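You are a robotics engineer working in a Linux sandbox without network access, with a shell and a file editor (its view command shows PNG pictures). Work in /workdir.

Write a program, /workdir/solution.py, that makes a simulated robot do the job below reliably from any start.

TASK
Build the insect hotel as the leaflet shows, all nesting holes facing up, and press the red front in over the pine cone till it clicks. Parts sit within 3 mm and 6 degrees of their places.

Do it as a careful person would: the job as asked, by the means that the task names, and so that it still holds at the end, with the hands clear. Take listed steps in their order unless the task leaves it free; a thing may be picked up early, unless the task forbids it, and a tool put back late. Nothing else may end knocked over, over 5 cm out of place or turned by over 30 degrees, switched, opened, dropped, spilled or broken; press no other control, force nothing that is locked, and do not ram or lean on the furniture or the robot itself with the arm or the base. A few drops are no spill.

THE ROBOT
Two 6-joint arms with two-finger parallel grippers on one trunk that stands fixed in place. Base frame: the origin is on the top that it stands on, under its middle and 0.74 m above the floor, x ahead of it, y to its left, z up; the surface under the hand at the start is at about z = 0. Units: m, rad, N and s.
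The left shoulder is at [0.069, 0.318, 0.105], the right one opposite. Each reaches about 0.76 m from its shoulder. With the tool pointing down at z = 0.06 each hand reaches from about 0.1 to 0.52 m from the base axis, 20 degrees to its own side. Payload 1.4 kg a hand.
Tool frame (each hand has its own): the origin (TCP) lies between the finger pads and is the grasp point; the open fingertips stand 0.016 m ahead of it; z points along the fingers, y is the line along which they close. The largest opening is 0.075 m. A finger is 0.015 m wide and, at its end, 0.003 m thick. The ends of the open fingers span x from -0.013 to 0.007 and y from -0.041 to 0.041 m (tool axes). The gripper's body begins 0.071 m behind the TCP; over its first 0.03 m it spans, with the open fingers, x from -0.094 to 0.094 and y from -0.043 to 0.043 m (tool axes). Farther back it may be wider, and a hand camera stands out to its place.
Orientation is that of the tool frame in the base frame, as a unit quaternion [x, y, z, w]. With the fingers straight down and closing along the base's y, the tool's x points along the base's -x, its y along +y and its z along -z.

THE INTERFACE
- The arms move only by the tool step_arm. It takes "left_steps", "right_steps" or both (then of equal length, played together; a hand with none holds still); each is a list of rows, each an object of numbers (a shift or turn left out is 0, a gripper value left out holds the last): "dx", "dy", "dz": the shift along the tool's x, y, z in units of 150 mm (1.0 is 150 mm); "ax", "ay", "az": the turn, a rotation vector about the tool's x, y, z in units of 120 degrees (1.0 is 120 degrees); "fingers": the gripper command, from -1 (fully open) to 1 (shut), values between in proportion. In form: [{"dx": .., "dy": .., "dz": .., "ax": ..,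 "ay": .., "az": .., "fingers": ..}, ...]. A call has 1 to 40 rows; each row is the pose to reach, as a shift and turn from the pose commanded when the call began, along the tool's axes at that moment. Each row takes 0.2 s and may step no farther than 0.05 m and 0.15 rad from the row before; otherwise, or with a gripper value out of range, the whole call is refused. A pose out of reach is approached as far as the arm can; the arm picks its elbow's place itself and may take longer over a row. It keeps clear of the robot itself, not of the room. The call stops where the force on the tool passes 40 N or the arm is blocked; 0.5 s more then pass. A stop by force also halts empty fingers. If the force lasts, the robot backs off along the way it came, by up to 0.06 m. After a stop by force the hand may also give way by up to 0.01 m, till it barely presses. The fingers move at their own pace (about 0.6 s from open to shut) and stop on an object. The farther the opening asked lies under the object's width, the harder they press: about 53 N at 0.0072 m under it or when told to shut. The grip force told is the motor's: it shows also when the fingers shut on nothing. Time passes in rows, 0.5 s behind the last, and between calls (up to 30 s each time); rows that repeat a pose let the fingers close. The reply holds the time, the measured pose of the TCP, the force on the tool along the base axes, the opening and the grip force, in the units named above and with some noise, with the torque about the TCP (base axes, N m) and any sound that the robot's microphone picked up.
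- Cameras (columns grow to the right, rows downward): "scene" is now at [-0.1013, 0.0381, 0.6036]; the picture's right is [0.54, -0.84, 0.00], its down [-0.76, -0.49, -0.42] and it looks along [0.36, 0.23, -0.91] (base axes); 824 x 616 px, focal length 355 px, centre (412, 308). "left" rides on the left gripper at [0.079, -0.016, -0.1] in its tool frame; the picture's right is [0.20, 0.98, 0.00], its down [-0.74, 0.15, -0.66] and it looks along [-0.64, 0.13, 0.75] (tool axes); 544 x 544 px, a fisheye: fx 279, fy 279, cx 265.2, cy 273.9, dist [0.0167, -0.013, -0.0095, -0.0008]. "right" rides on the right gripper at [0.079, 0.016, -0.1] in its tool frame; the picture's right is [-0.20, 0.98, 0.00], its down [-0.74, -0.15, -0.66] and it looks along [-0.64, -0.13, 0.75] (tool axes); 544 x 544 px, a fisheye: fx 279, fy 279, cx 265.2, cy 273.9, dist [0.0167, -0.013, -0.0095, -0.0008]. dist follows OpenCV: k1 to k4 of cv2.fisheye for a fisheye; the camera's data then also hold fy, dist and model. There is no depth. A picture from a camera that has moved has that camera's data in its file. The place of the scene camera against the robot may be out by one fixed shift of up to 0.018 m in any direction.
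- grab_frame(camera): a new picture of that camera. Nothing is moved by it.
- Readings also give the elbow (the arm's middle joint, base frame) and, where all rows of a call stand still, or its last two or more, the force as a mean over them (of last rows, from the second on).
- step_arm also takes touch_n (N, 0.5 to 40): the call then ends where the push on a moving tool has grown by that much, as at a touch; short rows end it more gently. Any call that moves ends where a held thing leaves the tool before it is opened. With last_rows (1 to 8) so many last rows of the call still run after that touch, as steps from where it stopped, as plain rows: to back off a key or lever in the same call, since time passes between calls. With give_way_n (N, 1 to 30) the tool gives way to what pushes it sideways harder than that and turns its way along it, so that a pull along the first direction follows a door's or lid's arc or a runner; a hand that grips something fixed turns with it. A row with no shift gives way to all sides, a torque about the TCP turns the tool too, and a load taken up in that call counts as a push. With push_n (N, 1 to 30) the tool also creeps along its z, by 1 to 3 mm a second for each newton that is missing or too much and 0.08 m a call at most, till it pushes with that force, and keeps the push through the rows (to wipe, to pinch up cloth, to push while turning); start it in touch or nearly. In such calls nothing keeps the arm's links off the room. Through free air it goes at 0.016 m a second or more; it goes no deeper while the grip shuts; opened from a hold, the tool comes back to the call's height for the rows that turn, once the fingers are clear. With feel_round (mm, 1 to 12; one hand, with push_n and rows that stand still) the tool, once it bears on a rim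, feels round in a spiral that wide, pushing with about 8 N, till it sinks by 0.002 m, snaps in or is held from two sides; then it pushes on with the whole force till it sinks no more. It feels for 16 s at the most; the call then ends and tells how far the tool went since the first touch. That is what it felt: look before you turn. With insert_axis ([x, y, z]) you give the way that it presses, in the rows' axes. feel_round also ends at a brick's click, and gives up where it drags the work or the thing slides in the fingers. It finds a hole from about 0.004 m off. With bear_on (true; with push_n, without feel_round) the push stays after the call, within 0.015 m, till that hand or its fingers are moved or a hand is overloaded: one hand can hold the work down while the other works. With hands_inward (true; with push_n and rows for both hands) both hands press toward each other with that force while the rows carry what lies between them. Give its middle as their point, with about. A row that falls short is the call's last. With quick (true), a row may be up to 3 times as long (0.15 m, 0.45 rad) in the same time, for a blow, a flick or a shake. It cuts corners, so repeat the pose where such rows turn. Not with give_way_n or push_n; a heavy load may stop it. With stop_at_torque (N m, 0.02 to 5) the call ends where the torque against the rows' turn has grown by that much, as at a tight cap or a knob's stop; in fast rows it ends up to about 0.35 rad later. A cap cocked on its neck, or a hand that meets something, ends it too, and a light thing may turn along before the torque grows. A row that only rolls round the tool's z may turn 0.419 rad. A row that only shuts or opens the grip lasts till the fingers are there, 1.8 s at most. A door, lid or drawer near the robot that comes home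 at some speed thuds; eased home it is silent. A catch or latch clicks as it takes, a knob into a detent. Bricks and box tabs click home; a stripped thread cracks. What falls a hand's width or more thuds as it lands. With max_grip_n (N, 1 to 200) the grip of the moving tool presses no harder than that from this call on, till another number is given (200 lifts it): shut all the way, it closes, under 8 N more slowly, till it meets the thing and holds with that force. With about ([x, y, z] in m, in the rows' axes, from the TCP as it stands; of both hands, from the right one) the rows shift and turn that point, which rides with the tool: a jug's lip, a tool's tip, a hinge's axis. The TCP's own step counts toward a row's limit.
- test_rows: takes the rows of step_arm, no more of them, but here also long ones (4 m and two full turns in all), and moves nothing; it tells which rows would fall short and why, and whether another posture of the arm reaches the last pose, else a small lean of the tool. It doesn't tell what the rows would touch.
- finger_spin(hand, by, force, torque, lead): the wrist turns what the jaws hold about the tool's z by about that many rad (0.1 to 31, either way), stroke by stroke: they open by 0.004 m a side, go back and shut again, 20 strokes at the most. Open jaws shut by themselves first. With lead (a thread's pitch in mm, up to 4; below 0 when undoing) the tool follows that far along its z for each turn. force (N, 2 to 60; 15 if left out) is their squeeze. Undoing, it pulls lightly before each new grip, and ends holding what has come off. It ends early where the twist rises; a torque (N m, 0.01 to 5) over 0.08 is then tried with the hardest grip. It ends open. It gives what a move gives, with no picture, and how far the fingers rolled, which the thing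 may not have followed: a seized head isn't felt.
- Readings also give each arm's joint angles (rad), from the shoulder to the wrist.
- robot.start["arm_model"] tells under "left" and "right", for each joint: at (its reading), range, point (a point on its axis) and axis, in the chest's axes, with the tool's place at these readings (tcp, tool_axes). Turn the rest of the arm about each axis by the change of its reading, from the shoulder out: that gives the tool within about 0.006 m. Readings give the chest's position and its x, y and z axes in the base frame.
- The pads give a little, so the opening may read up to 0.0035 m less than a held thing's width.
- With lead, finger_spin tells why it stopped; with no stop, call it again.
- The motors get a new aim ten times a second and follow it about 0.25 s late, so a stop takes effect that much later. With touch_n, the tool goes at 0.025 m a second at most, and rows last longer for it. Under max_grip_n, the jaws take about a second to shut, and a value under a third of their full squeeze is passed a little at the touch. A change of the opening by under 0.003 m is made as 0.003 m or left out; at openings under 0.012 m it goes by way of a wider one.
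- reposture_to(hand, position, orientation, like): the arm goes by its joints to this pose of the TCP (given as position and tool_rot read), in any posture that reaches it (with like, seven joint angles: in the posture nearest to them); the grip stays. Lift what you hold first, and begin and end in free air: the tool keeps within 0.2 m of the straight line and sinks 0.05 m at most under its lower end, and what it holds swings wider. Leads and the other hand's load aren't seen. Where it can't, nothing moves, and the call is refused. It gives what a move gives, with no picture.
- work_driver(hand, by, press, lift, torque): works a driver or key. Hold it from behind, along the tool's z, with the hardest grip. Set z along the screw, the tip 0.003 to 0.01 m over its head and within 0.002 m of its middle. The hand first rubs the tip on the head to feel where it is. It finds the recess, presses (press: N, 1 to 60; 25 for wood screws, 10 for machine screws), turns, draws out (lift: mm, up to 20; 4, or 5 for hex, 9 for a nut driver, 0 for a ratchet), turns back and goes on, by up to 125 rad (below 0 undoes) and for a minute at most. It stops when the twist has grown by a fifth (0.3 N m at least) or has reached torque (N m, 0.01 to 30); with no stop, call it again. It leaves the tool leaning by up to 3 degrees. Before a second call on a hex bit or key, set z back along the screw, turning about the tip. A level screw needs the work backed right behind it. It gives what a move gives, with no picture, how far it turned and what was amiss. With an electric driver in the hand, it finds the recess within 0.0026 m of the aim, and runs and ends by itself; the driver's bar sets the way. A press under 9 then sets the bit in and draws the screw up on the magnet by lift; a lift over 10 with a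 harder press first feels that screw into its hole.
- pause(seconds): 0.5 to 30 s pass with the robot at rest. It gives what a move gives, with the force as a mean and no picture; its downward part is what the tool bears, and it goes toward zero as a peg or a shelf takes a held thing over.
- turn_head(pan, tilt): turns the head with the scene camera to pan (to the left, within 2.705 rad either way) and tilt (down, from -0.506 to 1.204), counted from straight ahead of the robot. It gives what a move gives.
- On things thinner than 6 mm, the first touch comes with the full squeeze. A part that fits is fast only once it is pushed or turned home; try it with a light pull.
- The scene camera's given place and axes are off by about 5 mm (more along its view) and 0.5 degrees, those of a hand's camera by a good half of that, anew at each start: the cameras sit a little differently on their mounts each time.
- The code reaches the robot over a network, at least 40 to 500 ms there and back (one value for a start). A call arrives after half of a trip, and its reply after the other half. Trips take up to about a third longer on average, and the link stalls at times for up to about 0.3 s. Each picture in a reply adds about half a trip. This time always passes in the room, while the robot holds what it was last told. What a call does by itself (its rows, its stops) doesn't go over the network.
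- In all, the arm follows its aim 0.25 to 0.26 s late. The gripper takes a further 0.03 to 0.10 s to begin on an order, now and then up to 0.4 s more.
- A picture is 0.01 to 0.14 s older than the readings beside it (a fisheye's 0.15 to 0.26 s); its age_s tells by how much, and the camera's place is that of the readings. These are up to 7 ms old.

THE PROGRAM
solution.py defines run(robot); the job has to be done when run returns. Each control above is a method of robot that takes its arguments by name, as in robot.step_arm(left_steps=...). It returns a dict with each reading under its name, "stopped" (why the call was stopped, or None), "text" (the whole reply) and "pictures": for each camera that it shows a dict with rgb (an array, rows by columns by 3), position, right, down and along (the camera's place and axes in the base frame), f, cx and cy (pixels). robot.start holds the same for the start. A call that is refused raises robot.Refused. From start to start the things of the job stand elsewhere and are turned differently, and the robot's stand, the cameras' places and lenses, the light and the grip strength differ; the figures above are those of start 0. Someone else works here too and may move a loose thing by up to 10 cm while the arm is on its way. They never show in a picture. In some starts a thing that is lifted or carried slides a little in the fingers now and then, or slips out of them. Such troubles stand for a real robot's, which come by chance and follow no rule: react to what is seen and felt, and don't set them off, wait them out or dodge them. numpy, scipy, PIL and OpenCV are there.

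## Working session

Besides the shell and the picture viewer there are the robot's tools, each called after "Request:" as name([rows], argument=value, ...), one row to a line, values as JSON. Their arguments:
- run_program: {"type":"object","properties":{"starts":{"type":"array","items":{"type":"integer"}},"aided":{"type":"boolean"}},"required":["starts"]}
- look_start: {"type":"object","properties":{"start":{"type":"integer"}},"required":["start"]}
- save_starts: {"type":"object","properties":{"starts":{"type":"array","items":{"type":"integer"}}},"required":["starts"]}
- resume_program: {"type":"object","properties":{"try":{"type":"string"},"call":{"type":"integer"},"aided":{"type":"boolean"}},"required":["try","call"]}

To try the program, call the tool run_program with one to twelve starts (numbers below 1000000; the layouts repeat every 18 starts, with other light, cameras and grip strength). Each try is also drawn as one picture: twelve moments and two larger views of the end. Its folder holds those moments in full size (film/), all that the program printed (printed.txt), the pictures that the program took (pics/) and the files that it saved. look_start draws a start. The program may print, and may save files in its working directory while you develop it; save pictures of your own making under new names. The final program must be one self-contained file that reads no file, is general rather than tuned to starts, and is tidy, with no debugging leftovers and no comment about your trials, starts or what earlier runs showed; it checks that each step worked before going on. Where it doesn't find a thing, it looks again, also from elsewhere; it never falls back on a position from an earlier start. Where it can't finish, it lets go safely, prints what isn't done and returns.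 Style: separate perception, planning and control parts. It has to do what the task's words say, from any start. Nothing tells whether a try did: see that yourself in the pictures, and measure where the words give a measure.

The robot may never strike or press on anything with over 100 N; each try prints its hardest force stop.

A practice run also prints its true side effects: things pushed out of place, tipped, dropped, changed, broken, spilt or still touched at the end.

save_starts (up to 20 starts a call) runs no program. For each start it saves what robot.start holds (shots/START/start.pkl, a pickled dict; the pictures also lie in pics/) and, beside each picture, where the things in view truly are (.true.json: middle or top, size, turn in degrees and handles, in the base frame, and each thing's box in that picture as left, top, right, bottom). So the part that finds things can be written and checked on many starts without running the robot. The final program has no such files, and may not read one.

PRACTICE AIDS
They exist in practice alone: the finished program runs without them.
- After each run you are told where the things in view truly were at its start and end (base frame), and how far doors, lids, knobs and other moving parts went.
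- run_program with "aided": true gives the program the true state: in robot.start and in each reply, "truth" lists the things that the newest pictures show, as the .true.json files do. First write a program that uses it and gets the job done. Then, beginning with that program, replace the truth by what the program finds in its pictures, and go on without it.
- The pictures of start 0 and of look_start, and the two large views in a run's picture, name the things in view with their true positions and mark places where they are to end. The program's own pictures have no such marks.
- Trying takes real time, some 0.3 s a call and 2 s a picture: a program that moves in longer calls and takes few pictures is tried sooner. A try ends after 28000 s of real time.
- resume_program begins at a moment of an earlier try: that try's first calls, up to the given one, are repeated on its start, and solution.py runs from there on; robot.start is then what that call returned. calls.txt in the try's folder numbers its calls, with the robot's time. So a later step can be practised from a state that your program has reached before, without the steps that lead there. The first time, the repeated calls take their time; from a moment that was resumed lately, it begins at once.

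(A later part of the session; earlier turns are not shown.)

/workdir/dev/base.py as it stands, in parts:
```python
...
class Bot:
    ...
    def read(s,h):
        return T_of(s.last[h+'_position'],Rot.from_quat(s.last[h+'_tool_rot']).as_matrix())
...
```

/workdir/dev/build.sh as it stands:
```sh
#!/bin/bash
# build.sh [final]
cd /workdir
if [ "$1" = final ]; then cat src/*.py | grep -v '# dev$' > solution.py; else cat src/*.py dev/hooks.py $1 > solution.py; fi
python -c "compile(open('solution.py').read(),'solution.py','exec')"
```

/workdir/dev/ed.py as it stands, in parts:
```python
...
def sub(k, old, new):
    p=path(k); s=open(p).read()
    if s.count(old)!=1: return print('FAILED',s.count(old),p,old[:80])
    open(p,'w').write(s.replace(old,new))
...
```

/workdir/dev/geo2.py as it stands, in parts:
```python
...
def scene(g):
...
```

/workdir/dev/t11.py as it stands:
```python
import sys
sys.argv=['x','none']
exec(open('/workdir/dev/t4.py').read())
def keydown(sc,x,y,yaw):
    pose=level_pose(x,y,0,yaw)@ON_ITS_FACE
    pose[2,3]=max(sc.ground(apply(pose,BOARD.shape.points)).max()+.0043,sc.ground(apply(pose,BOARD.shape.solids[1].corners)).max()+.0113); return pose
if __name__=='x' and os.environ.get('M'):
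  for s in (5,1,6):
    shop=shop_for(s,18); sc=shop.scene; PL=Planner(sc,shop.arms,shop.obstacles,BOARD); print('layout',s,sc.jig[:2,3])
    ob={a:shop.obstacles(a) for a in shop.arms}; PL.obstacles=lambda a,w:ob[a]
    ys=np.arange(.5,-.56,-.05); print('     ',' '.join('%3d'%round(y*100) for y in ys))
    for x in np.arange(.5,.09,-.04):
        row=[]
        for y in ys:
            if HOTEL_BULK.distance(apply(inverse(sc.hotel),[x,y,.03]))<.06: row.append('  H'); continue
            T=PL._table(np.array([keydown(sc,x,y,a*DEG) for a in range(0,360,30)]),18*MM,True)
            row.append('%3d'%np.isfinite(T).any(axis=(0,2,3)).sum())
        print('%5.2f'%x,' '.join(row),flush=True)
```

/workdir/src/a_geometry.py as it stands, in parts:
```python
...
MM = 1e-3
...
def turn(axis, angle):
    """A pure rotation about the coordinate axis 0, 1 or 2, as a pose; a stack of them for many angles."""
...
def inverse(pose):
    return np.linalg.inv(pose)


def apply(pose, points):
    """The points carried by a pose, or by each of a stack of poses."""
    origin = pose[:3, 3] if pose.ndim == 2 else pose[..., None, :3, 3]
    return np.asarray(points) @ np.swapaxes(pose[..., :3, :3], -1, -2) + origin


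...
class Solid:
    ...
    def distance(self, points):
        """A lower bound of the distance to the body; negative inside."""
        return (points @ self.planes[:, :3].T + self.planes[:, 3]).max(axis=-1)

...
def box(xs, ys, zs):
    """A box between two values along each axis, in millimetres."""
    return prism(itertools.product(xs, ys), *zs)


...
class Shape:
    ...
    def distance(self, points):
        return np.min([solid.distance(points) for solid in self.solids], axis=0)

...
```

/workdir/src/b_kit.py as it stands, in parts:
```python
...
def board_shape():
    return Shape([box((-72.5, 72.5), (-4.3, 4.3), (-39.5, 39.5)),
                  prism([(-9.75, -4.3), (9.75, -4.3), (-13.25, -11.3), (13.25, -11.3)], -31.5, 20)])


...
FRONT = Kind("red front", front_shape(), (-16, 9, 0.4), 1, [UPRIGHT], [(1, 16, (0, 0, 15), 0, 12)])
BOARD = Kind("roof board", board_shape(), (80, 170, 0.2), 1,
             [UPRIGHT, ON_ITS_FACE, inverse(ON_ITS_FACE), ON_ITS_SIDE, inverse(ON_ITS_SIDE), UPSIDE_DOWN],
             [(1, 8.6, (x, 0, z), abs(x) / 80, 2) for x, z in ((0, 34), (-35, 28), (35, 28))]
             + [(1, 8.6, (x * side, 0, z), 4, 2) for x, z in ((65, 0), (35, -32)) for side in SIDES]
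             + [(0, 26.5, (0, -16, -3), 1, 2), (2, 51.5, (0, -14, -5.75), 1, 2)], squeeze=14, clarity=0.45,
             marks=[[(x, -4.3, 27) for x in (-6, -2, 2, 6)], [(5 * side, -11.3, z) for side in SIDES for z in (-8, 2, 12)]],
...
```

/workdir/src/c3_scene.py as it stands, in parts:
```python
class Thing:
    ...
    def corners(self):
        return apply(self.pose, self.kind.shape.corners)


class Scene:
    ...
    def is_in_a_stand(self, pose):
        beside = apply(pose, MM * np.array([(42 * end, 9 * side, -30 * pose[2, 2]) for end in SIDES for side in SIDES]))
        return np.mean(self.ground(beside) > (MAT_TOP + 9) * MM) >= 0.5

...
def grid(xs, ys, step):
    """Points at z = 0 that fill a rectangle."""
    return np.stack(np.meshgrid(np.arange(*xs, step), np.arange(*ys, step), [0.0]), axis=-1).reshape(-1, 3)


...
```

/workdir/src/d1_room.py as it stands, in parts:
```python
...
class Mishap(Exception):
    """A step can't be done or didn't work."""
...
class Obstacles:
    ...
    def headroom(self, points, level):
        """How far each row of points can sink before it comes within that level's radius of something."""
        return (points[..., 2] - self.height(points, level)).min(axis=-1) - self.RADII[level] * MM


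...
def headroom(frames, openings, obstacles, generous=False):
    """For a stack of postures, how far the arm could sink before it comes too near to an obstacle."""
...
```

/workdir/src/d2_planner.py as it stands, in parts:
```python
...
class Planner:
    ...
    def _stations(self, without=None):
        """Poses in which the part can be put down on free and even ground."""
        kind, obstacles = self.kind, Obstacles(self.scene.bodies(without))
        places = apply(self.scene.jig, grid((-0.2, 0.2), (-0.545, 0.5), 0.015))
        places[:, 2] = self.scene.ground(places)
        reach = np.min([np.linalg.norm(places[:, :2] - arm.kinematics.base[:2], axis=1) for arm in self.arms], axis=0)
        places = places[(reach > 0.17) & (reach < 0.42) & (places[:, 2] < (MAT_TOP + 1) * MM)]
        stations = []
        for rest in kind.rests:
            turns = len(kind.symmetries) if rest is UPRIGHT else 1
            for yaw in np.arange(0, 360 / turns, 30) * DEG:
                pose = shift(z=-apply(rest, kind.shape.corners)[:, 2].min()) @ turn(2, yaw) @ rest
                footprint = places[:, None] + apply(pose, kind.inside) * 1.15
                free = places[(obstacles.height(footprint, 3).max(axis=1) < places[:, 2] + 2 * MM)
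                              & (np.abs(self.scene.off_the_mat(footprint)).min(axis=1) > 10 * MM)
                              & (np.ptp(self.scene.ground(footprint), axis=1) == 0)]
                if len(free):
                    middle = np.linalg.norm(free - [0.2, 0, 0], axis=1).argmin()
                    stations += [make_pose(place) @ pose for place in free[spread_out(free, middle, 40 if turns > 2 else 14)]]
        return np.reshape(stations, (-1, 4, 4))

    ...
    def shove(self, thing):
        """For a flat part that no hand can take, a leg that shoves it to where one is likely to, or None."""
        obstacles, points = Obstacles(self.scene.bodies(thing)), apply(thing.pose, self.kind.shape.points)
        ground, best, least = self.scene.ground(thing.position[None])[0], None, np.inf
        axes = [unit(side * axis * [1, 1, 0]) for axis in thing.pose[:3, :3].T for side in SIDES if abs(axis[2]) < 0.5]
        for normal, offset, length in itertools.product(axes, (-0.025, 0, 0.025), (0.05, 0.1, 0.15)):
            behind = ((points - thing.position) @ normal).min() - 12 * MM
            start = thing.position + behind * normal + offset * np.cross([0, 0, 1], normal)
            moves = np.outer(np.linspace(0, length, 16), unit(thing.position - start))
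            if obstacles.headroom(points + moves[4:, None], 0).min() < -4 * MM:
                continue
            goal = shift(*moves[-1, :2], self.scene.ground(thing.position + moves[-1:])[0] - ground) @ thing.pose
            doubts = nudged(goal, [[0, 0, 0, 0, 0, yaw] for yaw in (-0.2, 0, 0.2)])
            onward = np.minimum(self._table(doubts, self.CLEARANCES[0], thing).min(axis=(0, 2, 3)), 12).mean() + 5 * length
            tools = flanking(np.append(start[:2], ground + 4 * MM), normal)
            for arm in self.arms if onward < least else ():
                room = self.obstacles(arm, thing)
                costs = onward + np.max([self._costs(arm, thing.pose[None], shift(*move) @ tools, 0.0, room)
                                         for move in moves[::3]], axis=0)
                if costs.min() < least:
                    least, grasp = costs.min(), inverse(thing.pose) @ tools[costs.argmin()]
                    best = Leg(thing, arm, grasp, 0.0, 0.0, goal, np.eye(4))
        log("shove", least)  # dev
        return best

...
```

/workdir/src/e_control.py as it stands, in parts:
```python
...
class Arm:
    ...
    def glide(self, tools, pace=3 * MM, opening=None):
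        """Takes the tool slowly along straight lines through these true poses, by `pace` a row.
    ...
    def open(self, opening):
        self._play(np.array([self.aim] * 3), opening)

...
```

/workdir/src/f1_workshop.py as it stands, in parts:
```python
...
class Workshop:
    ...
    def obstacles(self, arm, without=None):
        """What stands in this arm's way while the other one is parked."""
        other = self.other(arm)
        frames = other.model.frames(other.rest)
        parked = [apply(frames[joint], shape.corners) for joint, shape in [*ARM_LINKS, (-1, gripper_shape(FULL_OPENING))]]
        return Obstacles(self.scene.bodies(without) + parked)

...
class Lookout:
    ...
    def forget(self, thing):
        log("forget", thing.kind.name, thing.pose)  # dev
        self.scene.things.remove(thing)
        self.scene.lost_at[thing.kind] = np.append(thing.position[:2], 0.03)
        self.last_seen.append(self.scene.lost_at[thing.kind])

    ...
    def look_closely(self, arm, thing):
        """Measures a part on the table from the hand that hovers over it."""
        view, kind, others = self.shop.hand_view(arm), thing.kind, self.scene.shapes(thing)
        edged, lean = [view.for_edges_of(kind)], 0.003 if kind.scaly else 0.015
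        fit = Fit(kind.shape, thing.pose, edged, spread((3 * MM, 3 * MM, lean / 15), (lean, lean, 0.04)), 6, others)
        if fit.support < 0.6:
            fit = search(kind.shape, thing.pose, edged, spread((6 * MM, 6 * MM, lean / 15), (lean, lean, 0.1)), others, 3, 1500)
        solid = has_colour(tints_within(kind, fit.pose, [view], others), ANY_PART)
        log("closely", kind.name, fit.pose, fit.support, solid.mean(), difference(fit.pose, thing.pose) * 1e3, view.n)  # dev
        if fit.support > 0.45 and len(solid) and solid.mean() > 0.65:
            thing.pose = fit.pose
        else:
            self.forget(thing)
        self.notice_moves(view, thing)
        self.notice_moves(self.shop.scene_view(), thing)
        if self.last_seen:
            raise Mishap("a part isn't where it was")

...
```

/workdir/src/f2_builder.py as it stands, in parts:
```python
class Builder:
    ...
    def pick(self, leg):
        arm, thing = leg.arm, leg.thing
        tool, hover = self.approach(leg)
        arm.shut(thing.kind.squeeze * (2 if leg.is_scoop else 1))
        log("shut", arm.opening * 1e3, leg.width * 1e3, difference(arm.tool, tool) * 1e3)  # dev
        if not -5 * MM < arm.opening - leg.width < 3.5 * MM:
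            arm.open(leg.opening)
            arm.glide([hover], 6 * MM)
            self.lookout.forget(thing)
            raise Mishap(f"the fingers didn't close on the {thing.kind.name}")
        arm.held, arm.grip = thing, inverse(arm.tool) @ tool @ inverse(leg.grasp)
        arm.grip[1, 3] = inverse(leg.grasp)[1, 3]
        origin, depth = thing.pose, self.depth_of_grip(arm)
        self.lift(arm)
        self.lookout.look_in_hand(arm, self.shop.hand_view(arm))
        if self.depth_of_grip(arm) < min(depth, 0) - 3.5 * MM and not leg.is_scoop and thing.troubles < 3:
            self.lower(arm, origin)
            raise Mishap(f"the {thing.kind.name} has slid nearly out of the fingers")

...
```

```bash
cd /workdir; awk '$1>=312 && $1<=362' runs/032_start118/log.txt | grep -E "marks roof|ends|shut|thing roof|closely|survey" | cut -c1-150; awk '$1>=540 && $1<=562' runs/032_start118/log.txt | grep -E "marks roof|ends|shut|thing roof|closely|survey" | cut -c1-150
```

```text
 320 1011 survey 4 missing []
 320 1011     marks roof board <84.0 -591.7 10.9 yaw29.9 lean-29.9,60.1 LYING> 0.953 -1
 320 1011     marks roof board <84.0 -591.7 10.9 yaw29.9 lean-29.9,60.1 LYING> 0.832 -1
 320 1012     marks roof board <84.0 -591.7 10.9 yaw-150.1 lean29.9,-60.1 LYING> 0.809 -1
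 320 1012   thing roof board <84.0 -591.7 10.9 yaw-150.1 lean-29.9,60.1 LYING> False
 320 1012     marks roof board <100.9 -493.7 40.0 yaw179.7 lean0.0,0.2> 0.827 -1
 320 1012   thing roof board <100.9 -493.7 40.0 yaw-0.3 lean0.0,0.2> False
 322 1026     marks roof board <100.9 -493.7 40.0 yaw179.7 lean0.0,0.2> 1.11 -1
 322 1026 ends roof board <100.9 -493.7 40.0 yaw-0.3 lean0.0,0.2> 3
 324 1031     marks roof board <100.9 -493.7 40.0 yaw179.7 lean0.0,0.2> 1.14 -1
 324 1031     marks roof board <100.9 -493.7 40.0 yaw179.7 lean0.0,0.2> 1.11 -1
 324 1031 ends roof board <100.9 -493.7 40.0 yaw-0.3 lean0.0,0.2> 3
 326 1034     marks roof board <100.9 -493.7 40.0 yaw179.7 lean0.0,0.2> 1.14 -1
 326 1034     marks roof board <100.9 -493.7 40.0 yaw179.7 lean0.0,0.2> 1.11 -1
 326 1034     marks roof board <100.9 -493.7 40.0 yaw179.7 lean0.0,0.2> 0.853 -1
 326 1034 ends roof board <100.9 -493.7 40.0 yaw-0.3 lean0.0,0.2> 3
 328 1039     marks roof board <100.9 -493.7 40.0 yaw179.7 lean0.0,0.2> 1.14 -1
 328 1039     marks roof board <100.9 -493.7 40.0 yaw179.7 lean0.0,0.2> 1.11 -1
 328 1039     marks roof board <100.9 -493.7 40.0 yaw179.7 lean0.0,0.2> 0.853 -1
 328 1039 ends roof board <100.9 -493.7 40.0 yaw-0.3 lean0.0,0.2> 3
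 330 1045     marks roof board <100.9 -493.7 40.0 yaw179.7 lean0.0,0.2> 1.14 -1
 330 1045     marks roof board <100.9 -493.7 40.0 yaw179.7 lean0.0,0.2> 1.11 -1
 330 1045     marks roof board <100.9 -493.7 40.0 yaw179.7 lean0.0,0.2> 0.853 -1
 330 1045 ends roof board <100.9 -493.7 40.0 yaw-0.3 lean0.0,0.2> 3
 332 1050     marks roof board <100.9 -493.7 40.0 yaw179.7 lean0.0,0.2> 1.14 -1
 332 1050     marks roof board <100.9 -493.7 40.0 yaw179.7 lean0.0,0.2> 1.11 -1
 332 1050     marks roof board <100.9 -493.7 40.0 yaw179.7 lean0.0,0.2> 0.853 -1
 332 1051 ends roof board <100.9 -493.7 40.0 yaw-0.3 lean0.0,0.2> 3
 334 1068 closely roof board <100.6 -493.1 39.3 yaw-0.1 lean0.0,-0.1> 0.855 1 [-0.3 0.7 -0.7 6.1 0.2 3.5] 106
 338 1074 shut 15.5 8.6 [0.46 -0.46 -0.79 1.00 -0.36 1.47]
 348 1097 survey 4 missing []
 348 1097     marks roof board <84.0 -591.7 10.9 yaw29.9 lean-29.9,60.1 LYING> 0.938 -1
 348 1097     marks roof board <84.0 -591.7 10.9 yaw29.9 lean-29.9,60.1 LYING> 0.589 -1
 348 1097     marks roof board <84.0 -591.7 10.9 yaw-150.1 lean29.9,-60.1 LYING> 0.795 -1
 348 1097   thing roof board <84.0 -591.7 10.9 yaw-150.1 lean-29.9,60.1 LYING> False
 348 1097     marks roof board <98.9 -491.1 38.9 yaw-179.9 lean-0.2,0.0> 0.913 -1
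 348 1097     marks roof board <98.9 -491.1 38.9 yaw-179.9 lean-0.2,0.0> 0.823 -1
 348 1097   thing roof board <98.9 -491.1 38.9 yaw0.1 lean-0.2,0.0> False
 350 1120 ends roof board <98.9 -491.1 38.9 yaw0.1 lean-0.2,0.0> 4
 352 1125 ends roof board <98.9 -491.1 38.9 yaw0.1 lean-0.2,0.0> 4
 354 1130     marks roof board <98.9 -491.1 38.9 yaw-179.9 lean-0.2,0.0> 0.97 -1
 354 1130 ends roof board <98.9 -491.1 38.9 yaw0.1 lean-0.2,0.0> 4
 356 1136     marks roof board <98.9 -491.1 38.9 yaw-179.9 lean-0.2,0.0> 1.06 -1
 356 1136     marks roof board <98.9 -491.1 38.9 yaw-179.9 lean-0.2,0.0> 0.97 -1
 356 1136 ends roof board <98.9 -491.1 38.9 yaw0.1 lean-0.2,0.0> 3
 358 1140     marks roof board <98.9 -491.1 38.9 yaw-179.9 lean-0.2,0.0> 1.06 -1
 358 1140     marks roof board <98.9 -491.1 38.9 yaw-179.9 lean-0.2,0.0> 0.97 -1
 358 1140     marks roof board <98.9 -491.1 38.9 yaw-179.9 lean-0.2,0.0> 0.858 -1
 358 1140 ends roof board <98.9 -491.1 38.9 yaw0.1 lean-0.2,0.0> 3
 360 1146     marks roof board <98.9 -491.1 38.9 yaw-179.9 lean-0.2,0.0> 1.06 -1
 360 1146     marks roof board <98.9 -491.1 38.9 yaw-179.9 lean-0.2,0.0> 0.97 -1
 360 1146     marks roof board <98.9 -491.1 38.9 yaw-179.9 lean-0.2,0.0> 0.858 -1
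 360 1146 ends roof board <98.9 -491.1 38.9 yaw0.1 lean-0.2,0.0> 3
 362 1162 closely roof board <100.4 -490.2 39.2 yaw-0.1 lean0.4,-0.2> 0.852 1 [1.6 0.9 0.3 3.3 9.1 -4.8] 118
 548 1707 survey 4 missing []
 548 1707     marks roof board <84.0 -591.7 10.9 yaw29.9 lean-29.9,60.1 LYING> 0.878 -1
 548 1707     marks roof board <84.0 -591.7 10.9 yaw29.9 lean-29.9,60.1 LYING> 0.67 -1
 548 1707     marks roof board <84.0 -591.7 10.9 yaw-150.1 lean29.9,-60.1 LYING> 0.736 -1
 548 1707   thing roof board <84.0 -591.7 10.9 yaw-150.1 lean-29.9,60.1 LYING> False
 548 1707     marks roof board <99.2 -474.9 41.0 yaw176.4 lean0.1,0.7> 1.07 -1
 548 1707   thing roof board <99.2 -474.9 41.0 yaw-3.6 lean0.1,0.7> False
 550 1721 ends roof board <99.2 -474.9 41.0 yaw-3.6 lean0.1,0.7> 4
 552 1725     marks roof board <99.2 -474.9 41.0 yaw176.4 lean0.1,0.7> 0.922 -1
 552 1725 ends roof board <99.2 -474.9 41.0 yaw-3.6 lean0.1,0.7> 4
 554 1729     marks roof board <99.2 -474.9 41.0 yaw176.4 lean0.1,0.7> 1.04 -1
 554 1729     marks roof board <99.2 -474.9 41.0 yaw176.4 lean0.1,0.7> 0.922 -1
 554 1729 ends roof board <99.2 -474.9 41.0 yaw-3.6 lean0.1,0.7> 3
 556 1733     marks roof board <99.2 -474.9 41.0 yaw176.4 lean0.1,0.7> 1.04 -1
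 556 1733     marks roof board <99.2 -474.9 41.0 yaw176.4 lean0.1,0.7> 0.922 -1
 556 1733     marks roof board <99.2 -474.9 41.0 yaw-3.6 lean-0.1,-0.7 DOWN> 0.656 -1
 556 1733 ends roof board <99.2 -474.9 41.0 yaw-3.6 lean0.1,0.7> 3
 558 1739     marks roof board <99.2 -474.9 41.0 yaw176.4 lean0.1,0.7> 1.04 -1
 558 1739     marks roof board <99.2 -474.9 41.0 yaw176.4 lean0.1,0.7> 0.922 -1
 558 1739     marks roof board <99.2 -474.9 41.0 yaw-3.6 lean-0.1,-0.7 DOWN> 0.656 -1
 558 1739 ends roof board <99.2 -474.9 41.0 yaw-3.6 lean0.1,0.7> 3
 560 1744     marks roof board <99.2 -474.9 41.0 yaw-3.6 lean0.1,0.7> 0.841 -1
 560 1744     marks roof board <99.2 -474.9 41.0 yaw176.4 lean0.1,0.7> 1.04 -1
 560 1744     marks roof board <99.2 -474.9 41.0 yaw176.4 lean0.1,0.7> 0.922 -1
 560 1745     marks roof board <99.2 -474.9 41.0 yaw-3.6 lean-0.1,-0.7 DOWN> 0.656 -1
 560 1745 ends roof board <99.1 -475.1 40.3 yaw176.7 lean0.0,-0.6 DOWN> 3
```

```bash
cd /workdir; cat dev/ed.py; sed -n 55,92p src/b_kit.py
```

```text
import glob
def path(k): return k if '/' in k else glob.glob('/workdir/src/%s_*.py'%k.rstrip('_'))[0]
def sub(k, old, new):
    p=path(k); s=open(p).read()
    if s.count(old)!=1: return print('FAILED',s.count(old),p,old[:80])
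    open(p,'w').write(s.replace(old,new))
def between(k, a, b, new):
    p=path(k); s=open(p).read()
    if s.count(a)!=1 or (b and b not in s[s.index(a)+1:]): return print('FAILED',s.count(a),p,a[:80])
    i=s.index(a); j=s.index(b,i+1) if b else len(s); open(p,'w').write(s[:i]+new+s[j:])
              prism([(APEX, 0), (APEX + 6.4, 6.4), (APEX + 6.4, -6.4), (APEX + 12.8, 0)], MAT_TOP, 91.5)]
    for side in SIDES:
        solids += [box((59 * side, 67 * side), (-91, 91), walls), box((-59, 59), (83 * side, 91 * side), walls),
                   prism([(67, 40 * side), (67, (inner_apex - 67) * side), (inner_apex - 40, 40 * side)], 13, 66)]
        for half in SIDES:
            solids += [box((55 * side, 66 * side), (5 * half, 90 * half), walls),
                       box((5 * half, 66 * half), (79 * side, 90 * side), walls)]
        for outline in ([(7, 7), (ROOF_WALL, ROOF_WALL), (length - ROOF_WALL, ROOF_WALL), (length - 7, 7)],
                        [(0, 0), (7, 7), (DOVETAIL - 13.5, 7), (DOVETAIL - 10, 0)],
                        [(length, 0), (length - 7, 7), (DOVETAIL + 13.5, 7), (DOVETAIL + 10, 0)]):
            solids.append(prism([along_roof(side, *point) for point in outline], *walls))
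    return Shape(solids)


def tray_shape():
    """The mat with the hotel's jig, the tube rack and the stands for the boards, in the jig's axes."""
    solids = [box((-84, 195), (-400, 400), (0, MAT_TOP)), box((-78.5, -68.5), (-79, 79), (MAT_TOP, 24))]
    solids += [box(xs, (149, 371), (MAT_TOP, 19)) for xs in ((-71, -63), (-37, -3), (23, 31))]
    solids += [box((-70, 30), ys, (MAT_TOP, 19)) for ys in ((149, 157), (183, 217), (243, 277), (303, 337), (363, 371))]
    for side in SIDES:
        solids.append(box((-64, 15), (92.5 * side, 102.5 * side), (MAT_TOP, 24)))
        solids += [box(xs, (y + 5.3 * side, y + 15.3 * side), (MAT_TOP, 23))
                   for xs in ((53, 72), (138, 157)) for y in (-165, -225, -290, -355)]
    return Shape(solids, spacing=5 * MM)


HOTEL, TRAY = hotel_shape(), tray_shape()
HOTEL_IN_JIG = Shape(HOTEL.solids + TRAY.solids, spacing=4 * MM)
HOTEL_BULK = Shape([prism(HOTEL.solids[0].corners[::2, :2] / MM, 0, RIM)], spacing=1)
HOTEL_COLOUR, KEY_COLOUR, SCALES_COLOUR, ANY_PART = (29, 47, 0.22), (12, 50, 0.2), (-5, 30, 0.18), (-16, 170, 0.2)
TABLE_TOP = box((-400, 290), (-660, 620), (-1, 1))
BACKDROP = [box((244 + 0.42 * height, 600), (-700, 700), (0, height + 20)) for height in range(0, 330, 20)]

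UPRIGHT, ON_ITS_SIDE, ON_ITS_FACE, UPSIDE_DOWN = np.eye(4), turn(1, np.pi / 2), turn(0, np.pi / 2), turn(0, np.pi)


class Kind:
    """A sort of part. In its own axes z is up as it sits in the hotel.
```

```bash
cd /workdir; python - <<'E'
exec(open('/workdir/dev/ed.py').read())
sub('b','(-5, 30, 0.18), (-16, 170, 0.2)','(-5, 30, 0.18), (-16, 190, 0.2)')
sub('b','board_shape(), (80, 170, 0.2)','board_shape(), (80, 185, 0.2)')
sub('b','TABLE_TOP = box((-400, 290), (-660, 620), (-1, 1))','TABLE_TOP, WORK_AREA = box((-400, 290), (-660, 620), (-1, 1)), box((-200, 200), (-545, 500), (-1, 100))')
sub('d2','grid((-0.2, 0.2), (-0.545, 0.5), 0.015))','grid(*np.transpose([WORK_AREA.corners.min(axis=0), WORK_AREA.corners.max(axis=0)])[:2], 0.015))')
sub('d2','''            if obstacles.headroom(points + moves[4:, None], 0).min() < -4 * MM:
                continue
''','''            outside = WORK_AREA.distance(apply(inverse(self.scene.jig), thing.position + moves))
            if outside[-1] > max(outside[0], 0) or obstacles.headroom(points + moves[4:, None], 0).min() < -4 * MM:
                continue
''')
sub('f1','if fit.support > 0.45 and len(solid) and solid.mean() > 0.65:','if fit.support > 0.45 and len(solid) and solid.mean() > (0.25 if fit.support > 0.7 else 0.65):')
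sub('f2','''            arm.open(leg.opening)
            arm.glide([hover], 6 * MM)
            self.lookout.forget(thing)
            raise Mishap(f"the fingers didn't close on the {thing.kind.name}")
''','''            has_its_key_on_top = thing.kind is BOARD and thing.pose[2, 2] > 0.9 and abs(arm.opening - leg.width - 7 * MM) < 2 * MM
            arm.open(leg.opening)
            arm.glide([hover], 6 * MM)
            if has_its_key_on_top and not self.scene.is_in_a_stand(thing.pose):
                thing.pose = thing.pose @ turn(1, np.pi)
            else:
                self.lookout.forget(thing)
            raise Mishap(f"the fingers didn't close on the {thing.kind.name}")
''')
E
grep -n "class Solid" -A32 src/a_geometry.py; grep -n "def box" -A6 src/a_geometry.py; grep -n TABLE_TOP src/*.py; grep -h "shut" runs/032_start111/log.txt | awk '$1>415 && $1<470' | cut -c1-80
```

```text
182:class Solid:
183-    """A convex body, given by its corners."""
184-
185-    def __init__(self, corners):
186-        self.corners = np.asarray(corners, float)
187-        self.hull = ConvexHull(self.corners)
188-        first = np.unique(self.hull.equations.round(6) + 0.0, axis=0, return_index=True)[1]
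189-        self.planes = self.hull.equations[first]
190-
191-    def distance(self, points):
192-        """A lower bound of the distance to the body; negative inside."""
193-        return (points @ self.planes[:, :3].T + self.planes[:, 3]).max(axis=-1)
194-
195-    def hides(self, points, eye, grown):
196-        """Which lines of sight from the points to the eye pass through the body, grown by so much."""
197-        start = points @ self.planes[:, :3].T + self.planes[:, 3] - grown
198-        slope = self.planes[:, :3] @ eye + self.planes[:, 3] - grown - start
199-        crossing = -start / np.where(np.abs(slope) < 1e-12, 1e-12, slope)
200-        enters = np.where(slope <= -1e-12, crossing, 0.0).max(axis=1)
201-        leaves = np.where(slope > -1e-12, crossing, 1.0).min(axis=1)
202-        return np.maximum(enters, 0.0) < np.minimum(leaves, 1.0)
203-
204-    def edges(self):
205-        """Each edge's two ends and the normals of its two faces."""
206-        normals = self.hull.equations[:, :3]
207-        for face, neighbours in enumerate(self.hull.neighbors):
208-            for corner, other in enumerate(neighbours):
209-                if other > face and normals[face] @ normals[other] < 0.99999:
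210-                    start, end = self.corners[np.delete(self.hull.simplices[face], corner)]
211-                    yield start, end, normals[face], normals[other]
212-
213-
214-def prism(outline, bottom, top):
219:def box(xs, ys, zs):
220-    """A box between two values along each axis, in millimetres."""
221-    return prism(itertools.product(xs, ys), *zs)
222-
223-
224-def turned_body(profile, centre=(0, 0), sides=28):
225-    """A body of revolution about an upright axis from (radius, height) pairs, in millimetres."""
src/b_kit.py:85:TABLE_TOP, WORK_AREA = box((-400, 290), (-660, 620), (-1, 1)), box((-200, 200), (-545, 500), (-1, 100))
 420 1355 shut 15.5 8.6 [-0.2 0.0 -0.6 -4.5 2.5 0.2]
 460 1510 shut 15.5 8.6 [0.2 0.6 -2.3 -0.6 4.7 -3.7]
```

```bash
cd /workdir; python - <<'E'
exec(open('/workdir/dev/ed.py').read())
sub('b','TABLE_TOP, WORK_AREA = box((-400, 290), (-660, 620), (-1, 1)), box((-200, 200), (-545, 500), (-1, 100))','WORK_AREA = np.array([(-0.2, 0.2), (-0.545, 0.5)])')
sub('d2','grid(*np.transpose([WORK_AREA.corners.min(axis=0), WORK_AREA.corners.max(axis=0)])[:2], 0.015))','grid(*WORK_AREA, 0.015))')
sub('d2','''            outside = WORK_AREA.distance(apply(inverse(self.scene.jig), thing.position + moves))
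            if outside[-1] > max(outside[0], 0) or''','''            track = apply(inverse(self.scene.jig), thing.position + moves)[:, :2]
            outside = np.abs(track - np.clip(track, *WORK_AREA.T)).sum(axis=1)
            if outside[-1] > outside[0] or''')
E
bash dev/build.sh; (timeout 500 python dev/t12.py 0 > /tmp/a.txt 2>&1 &); timeout 550 python dev/mock.py 7 | tail -3; cat /tmp/a.txt; cp -r src bak/src_run033
```

```text
mock 7 calls 487 cpu 138 bad [(11, 3)] mishaps 0 hits 4
5 <232.0 -202.0 23.3 yaw-59.0 lean-59.0,-31.0 LYING> shove right by [  38. -145.] p10 (2s) -> right scoop 14s
```

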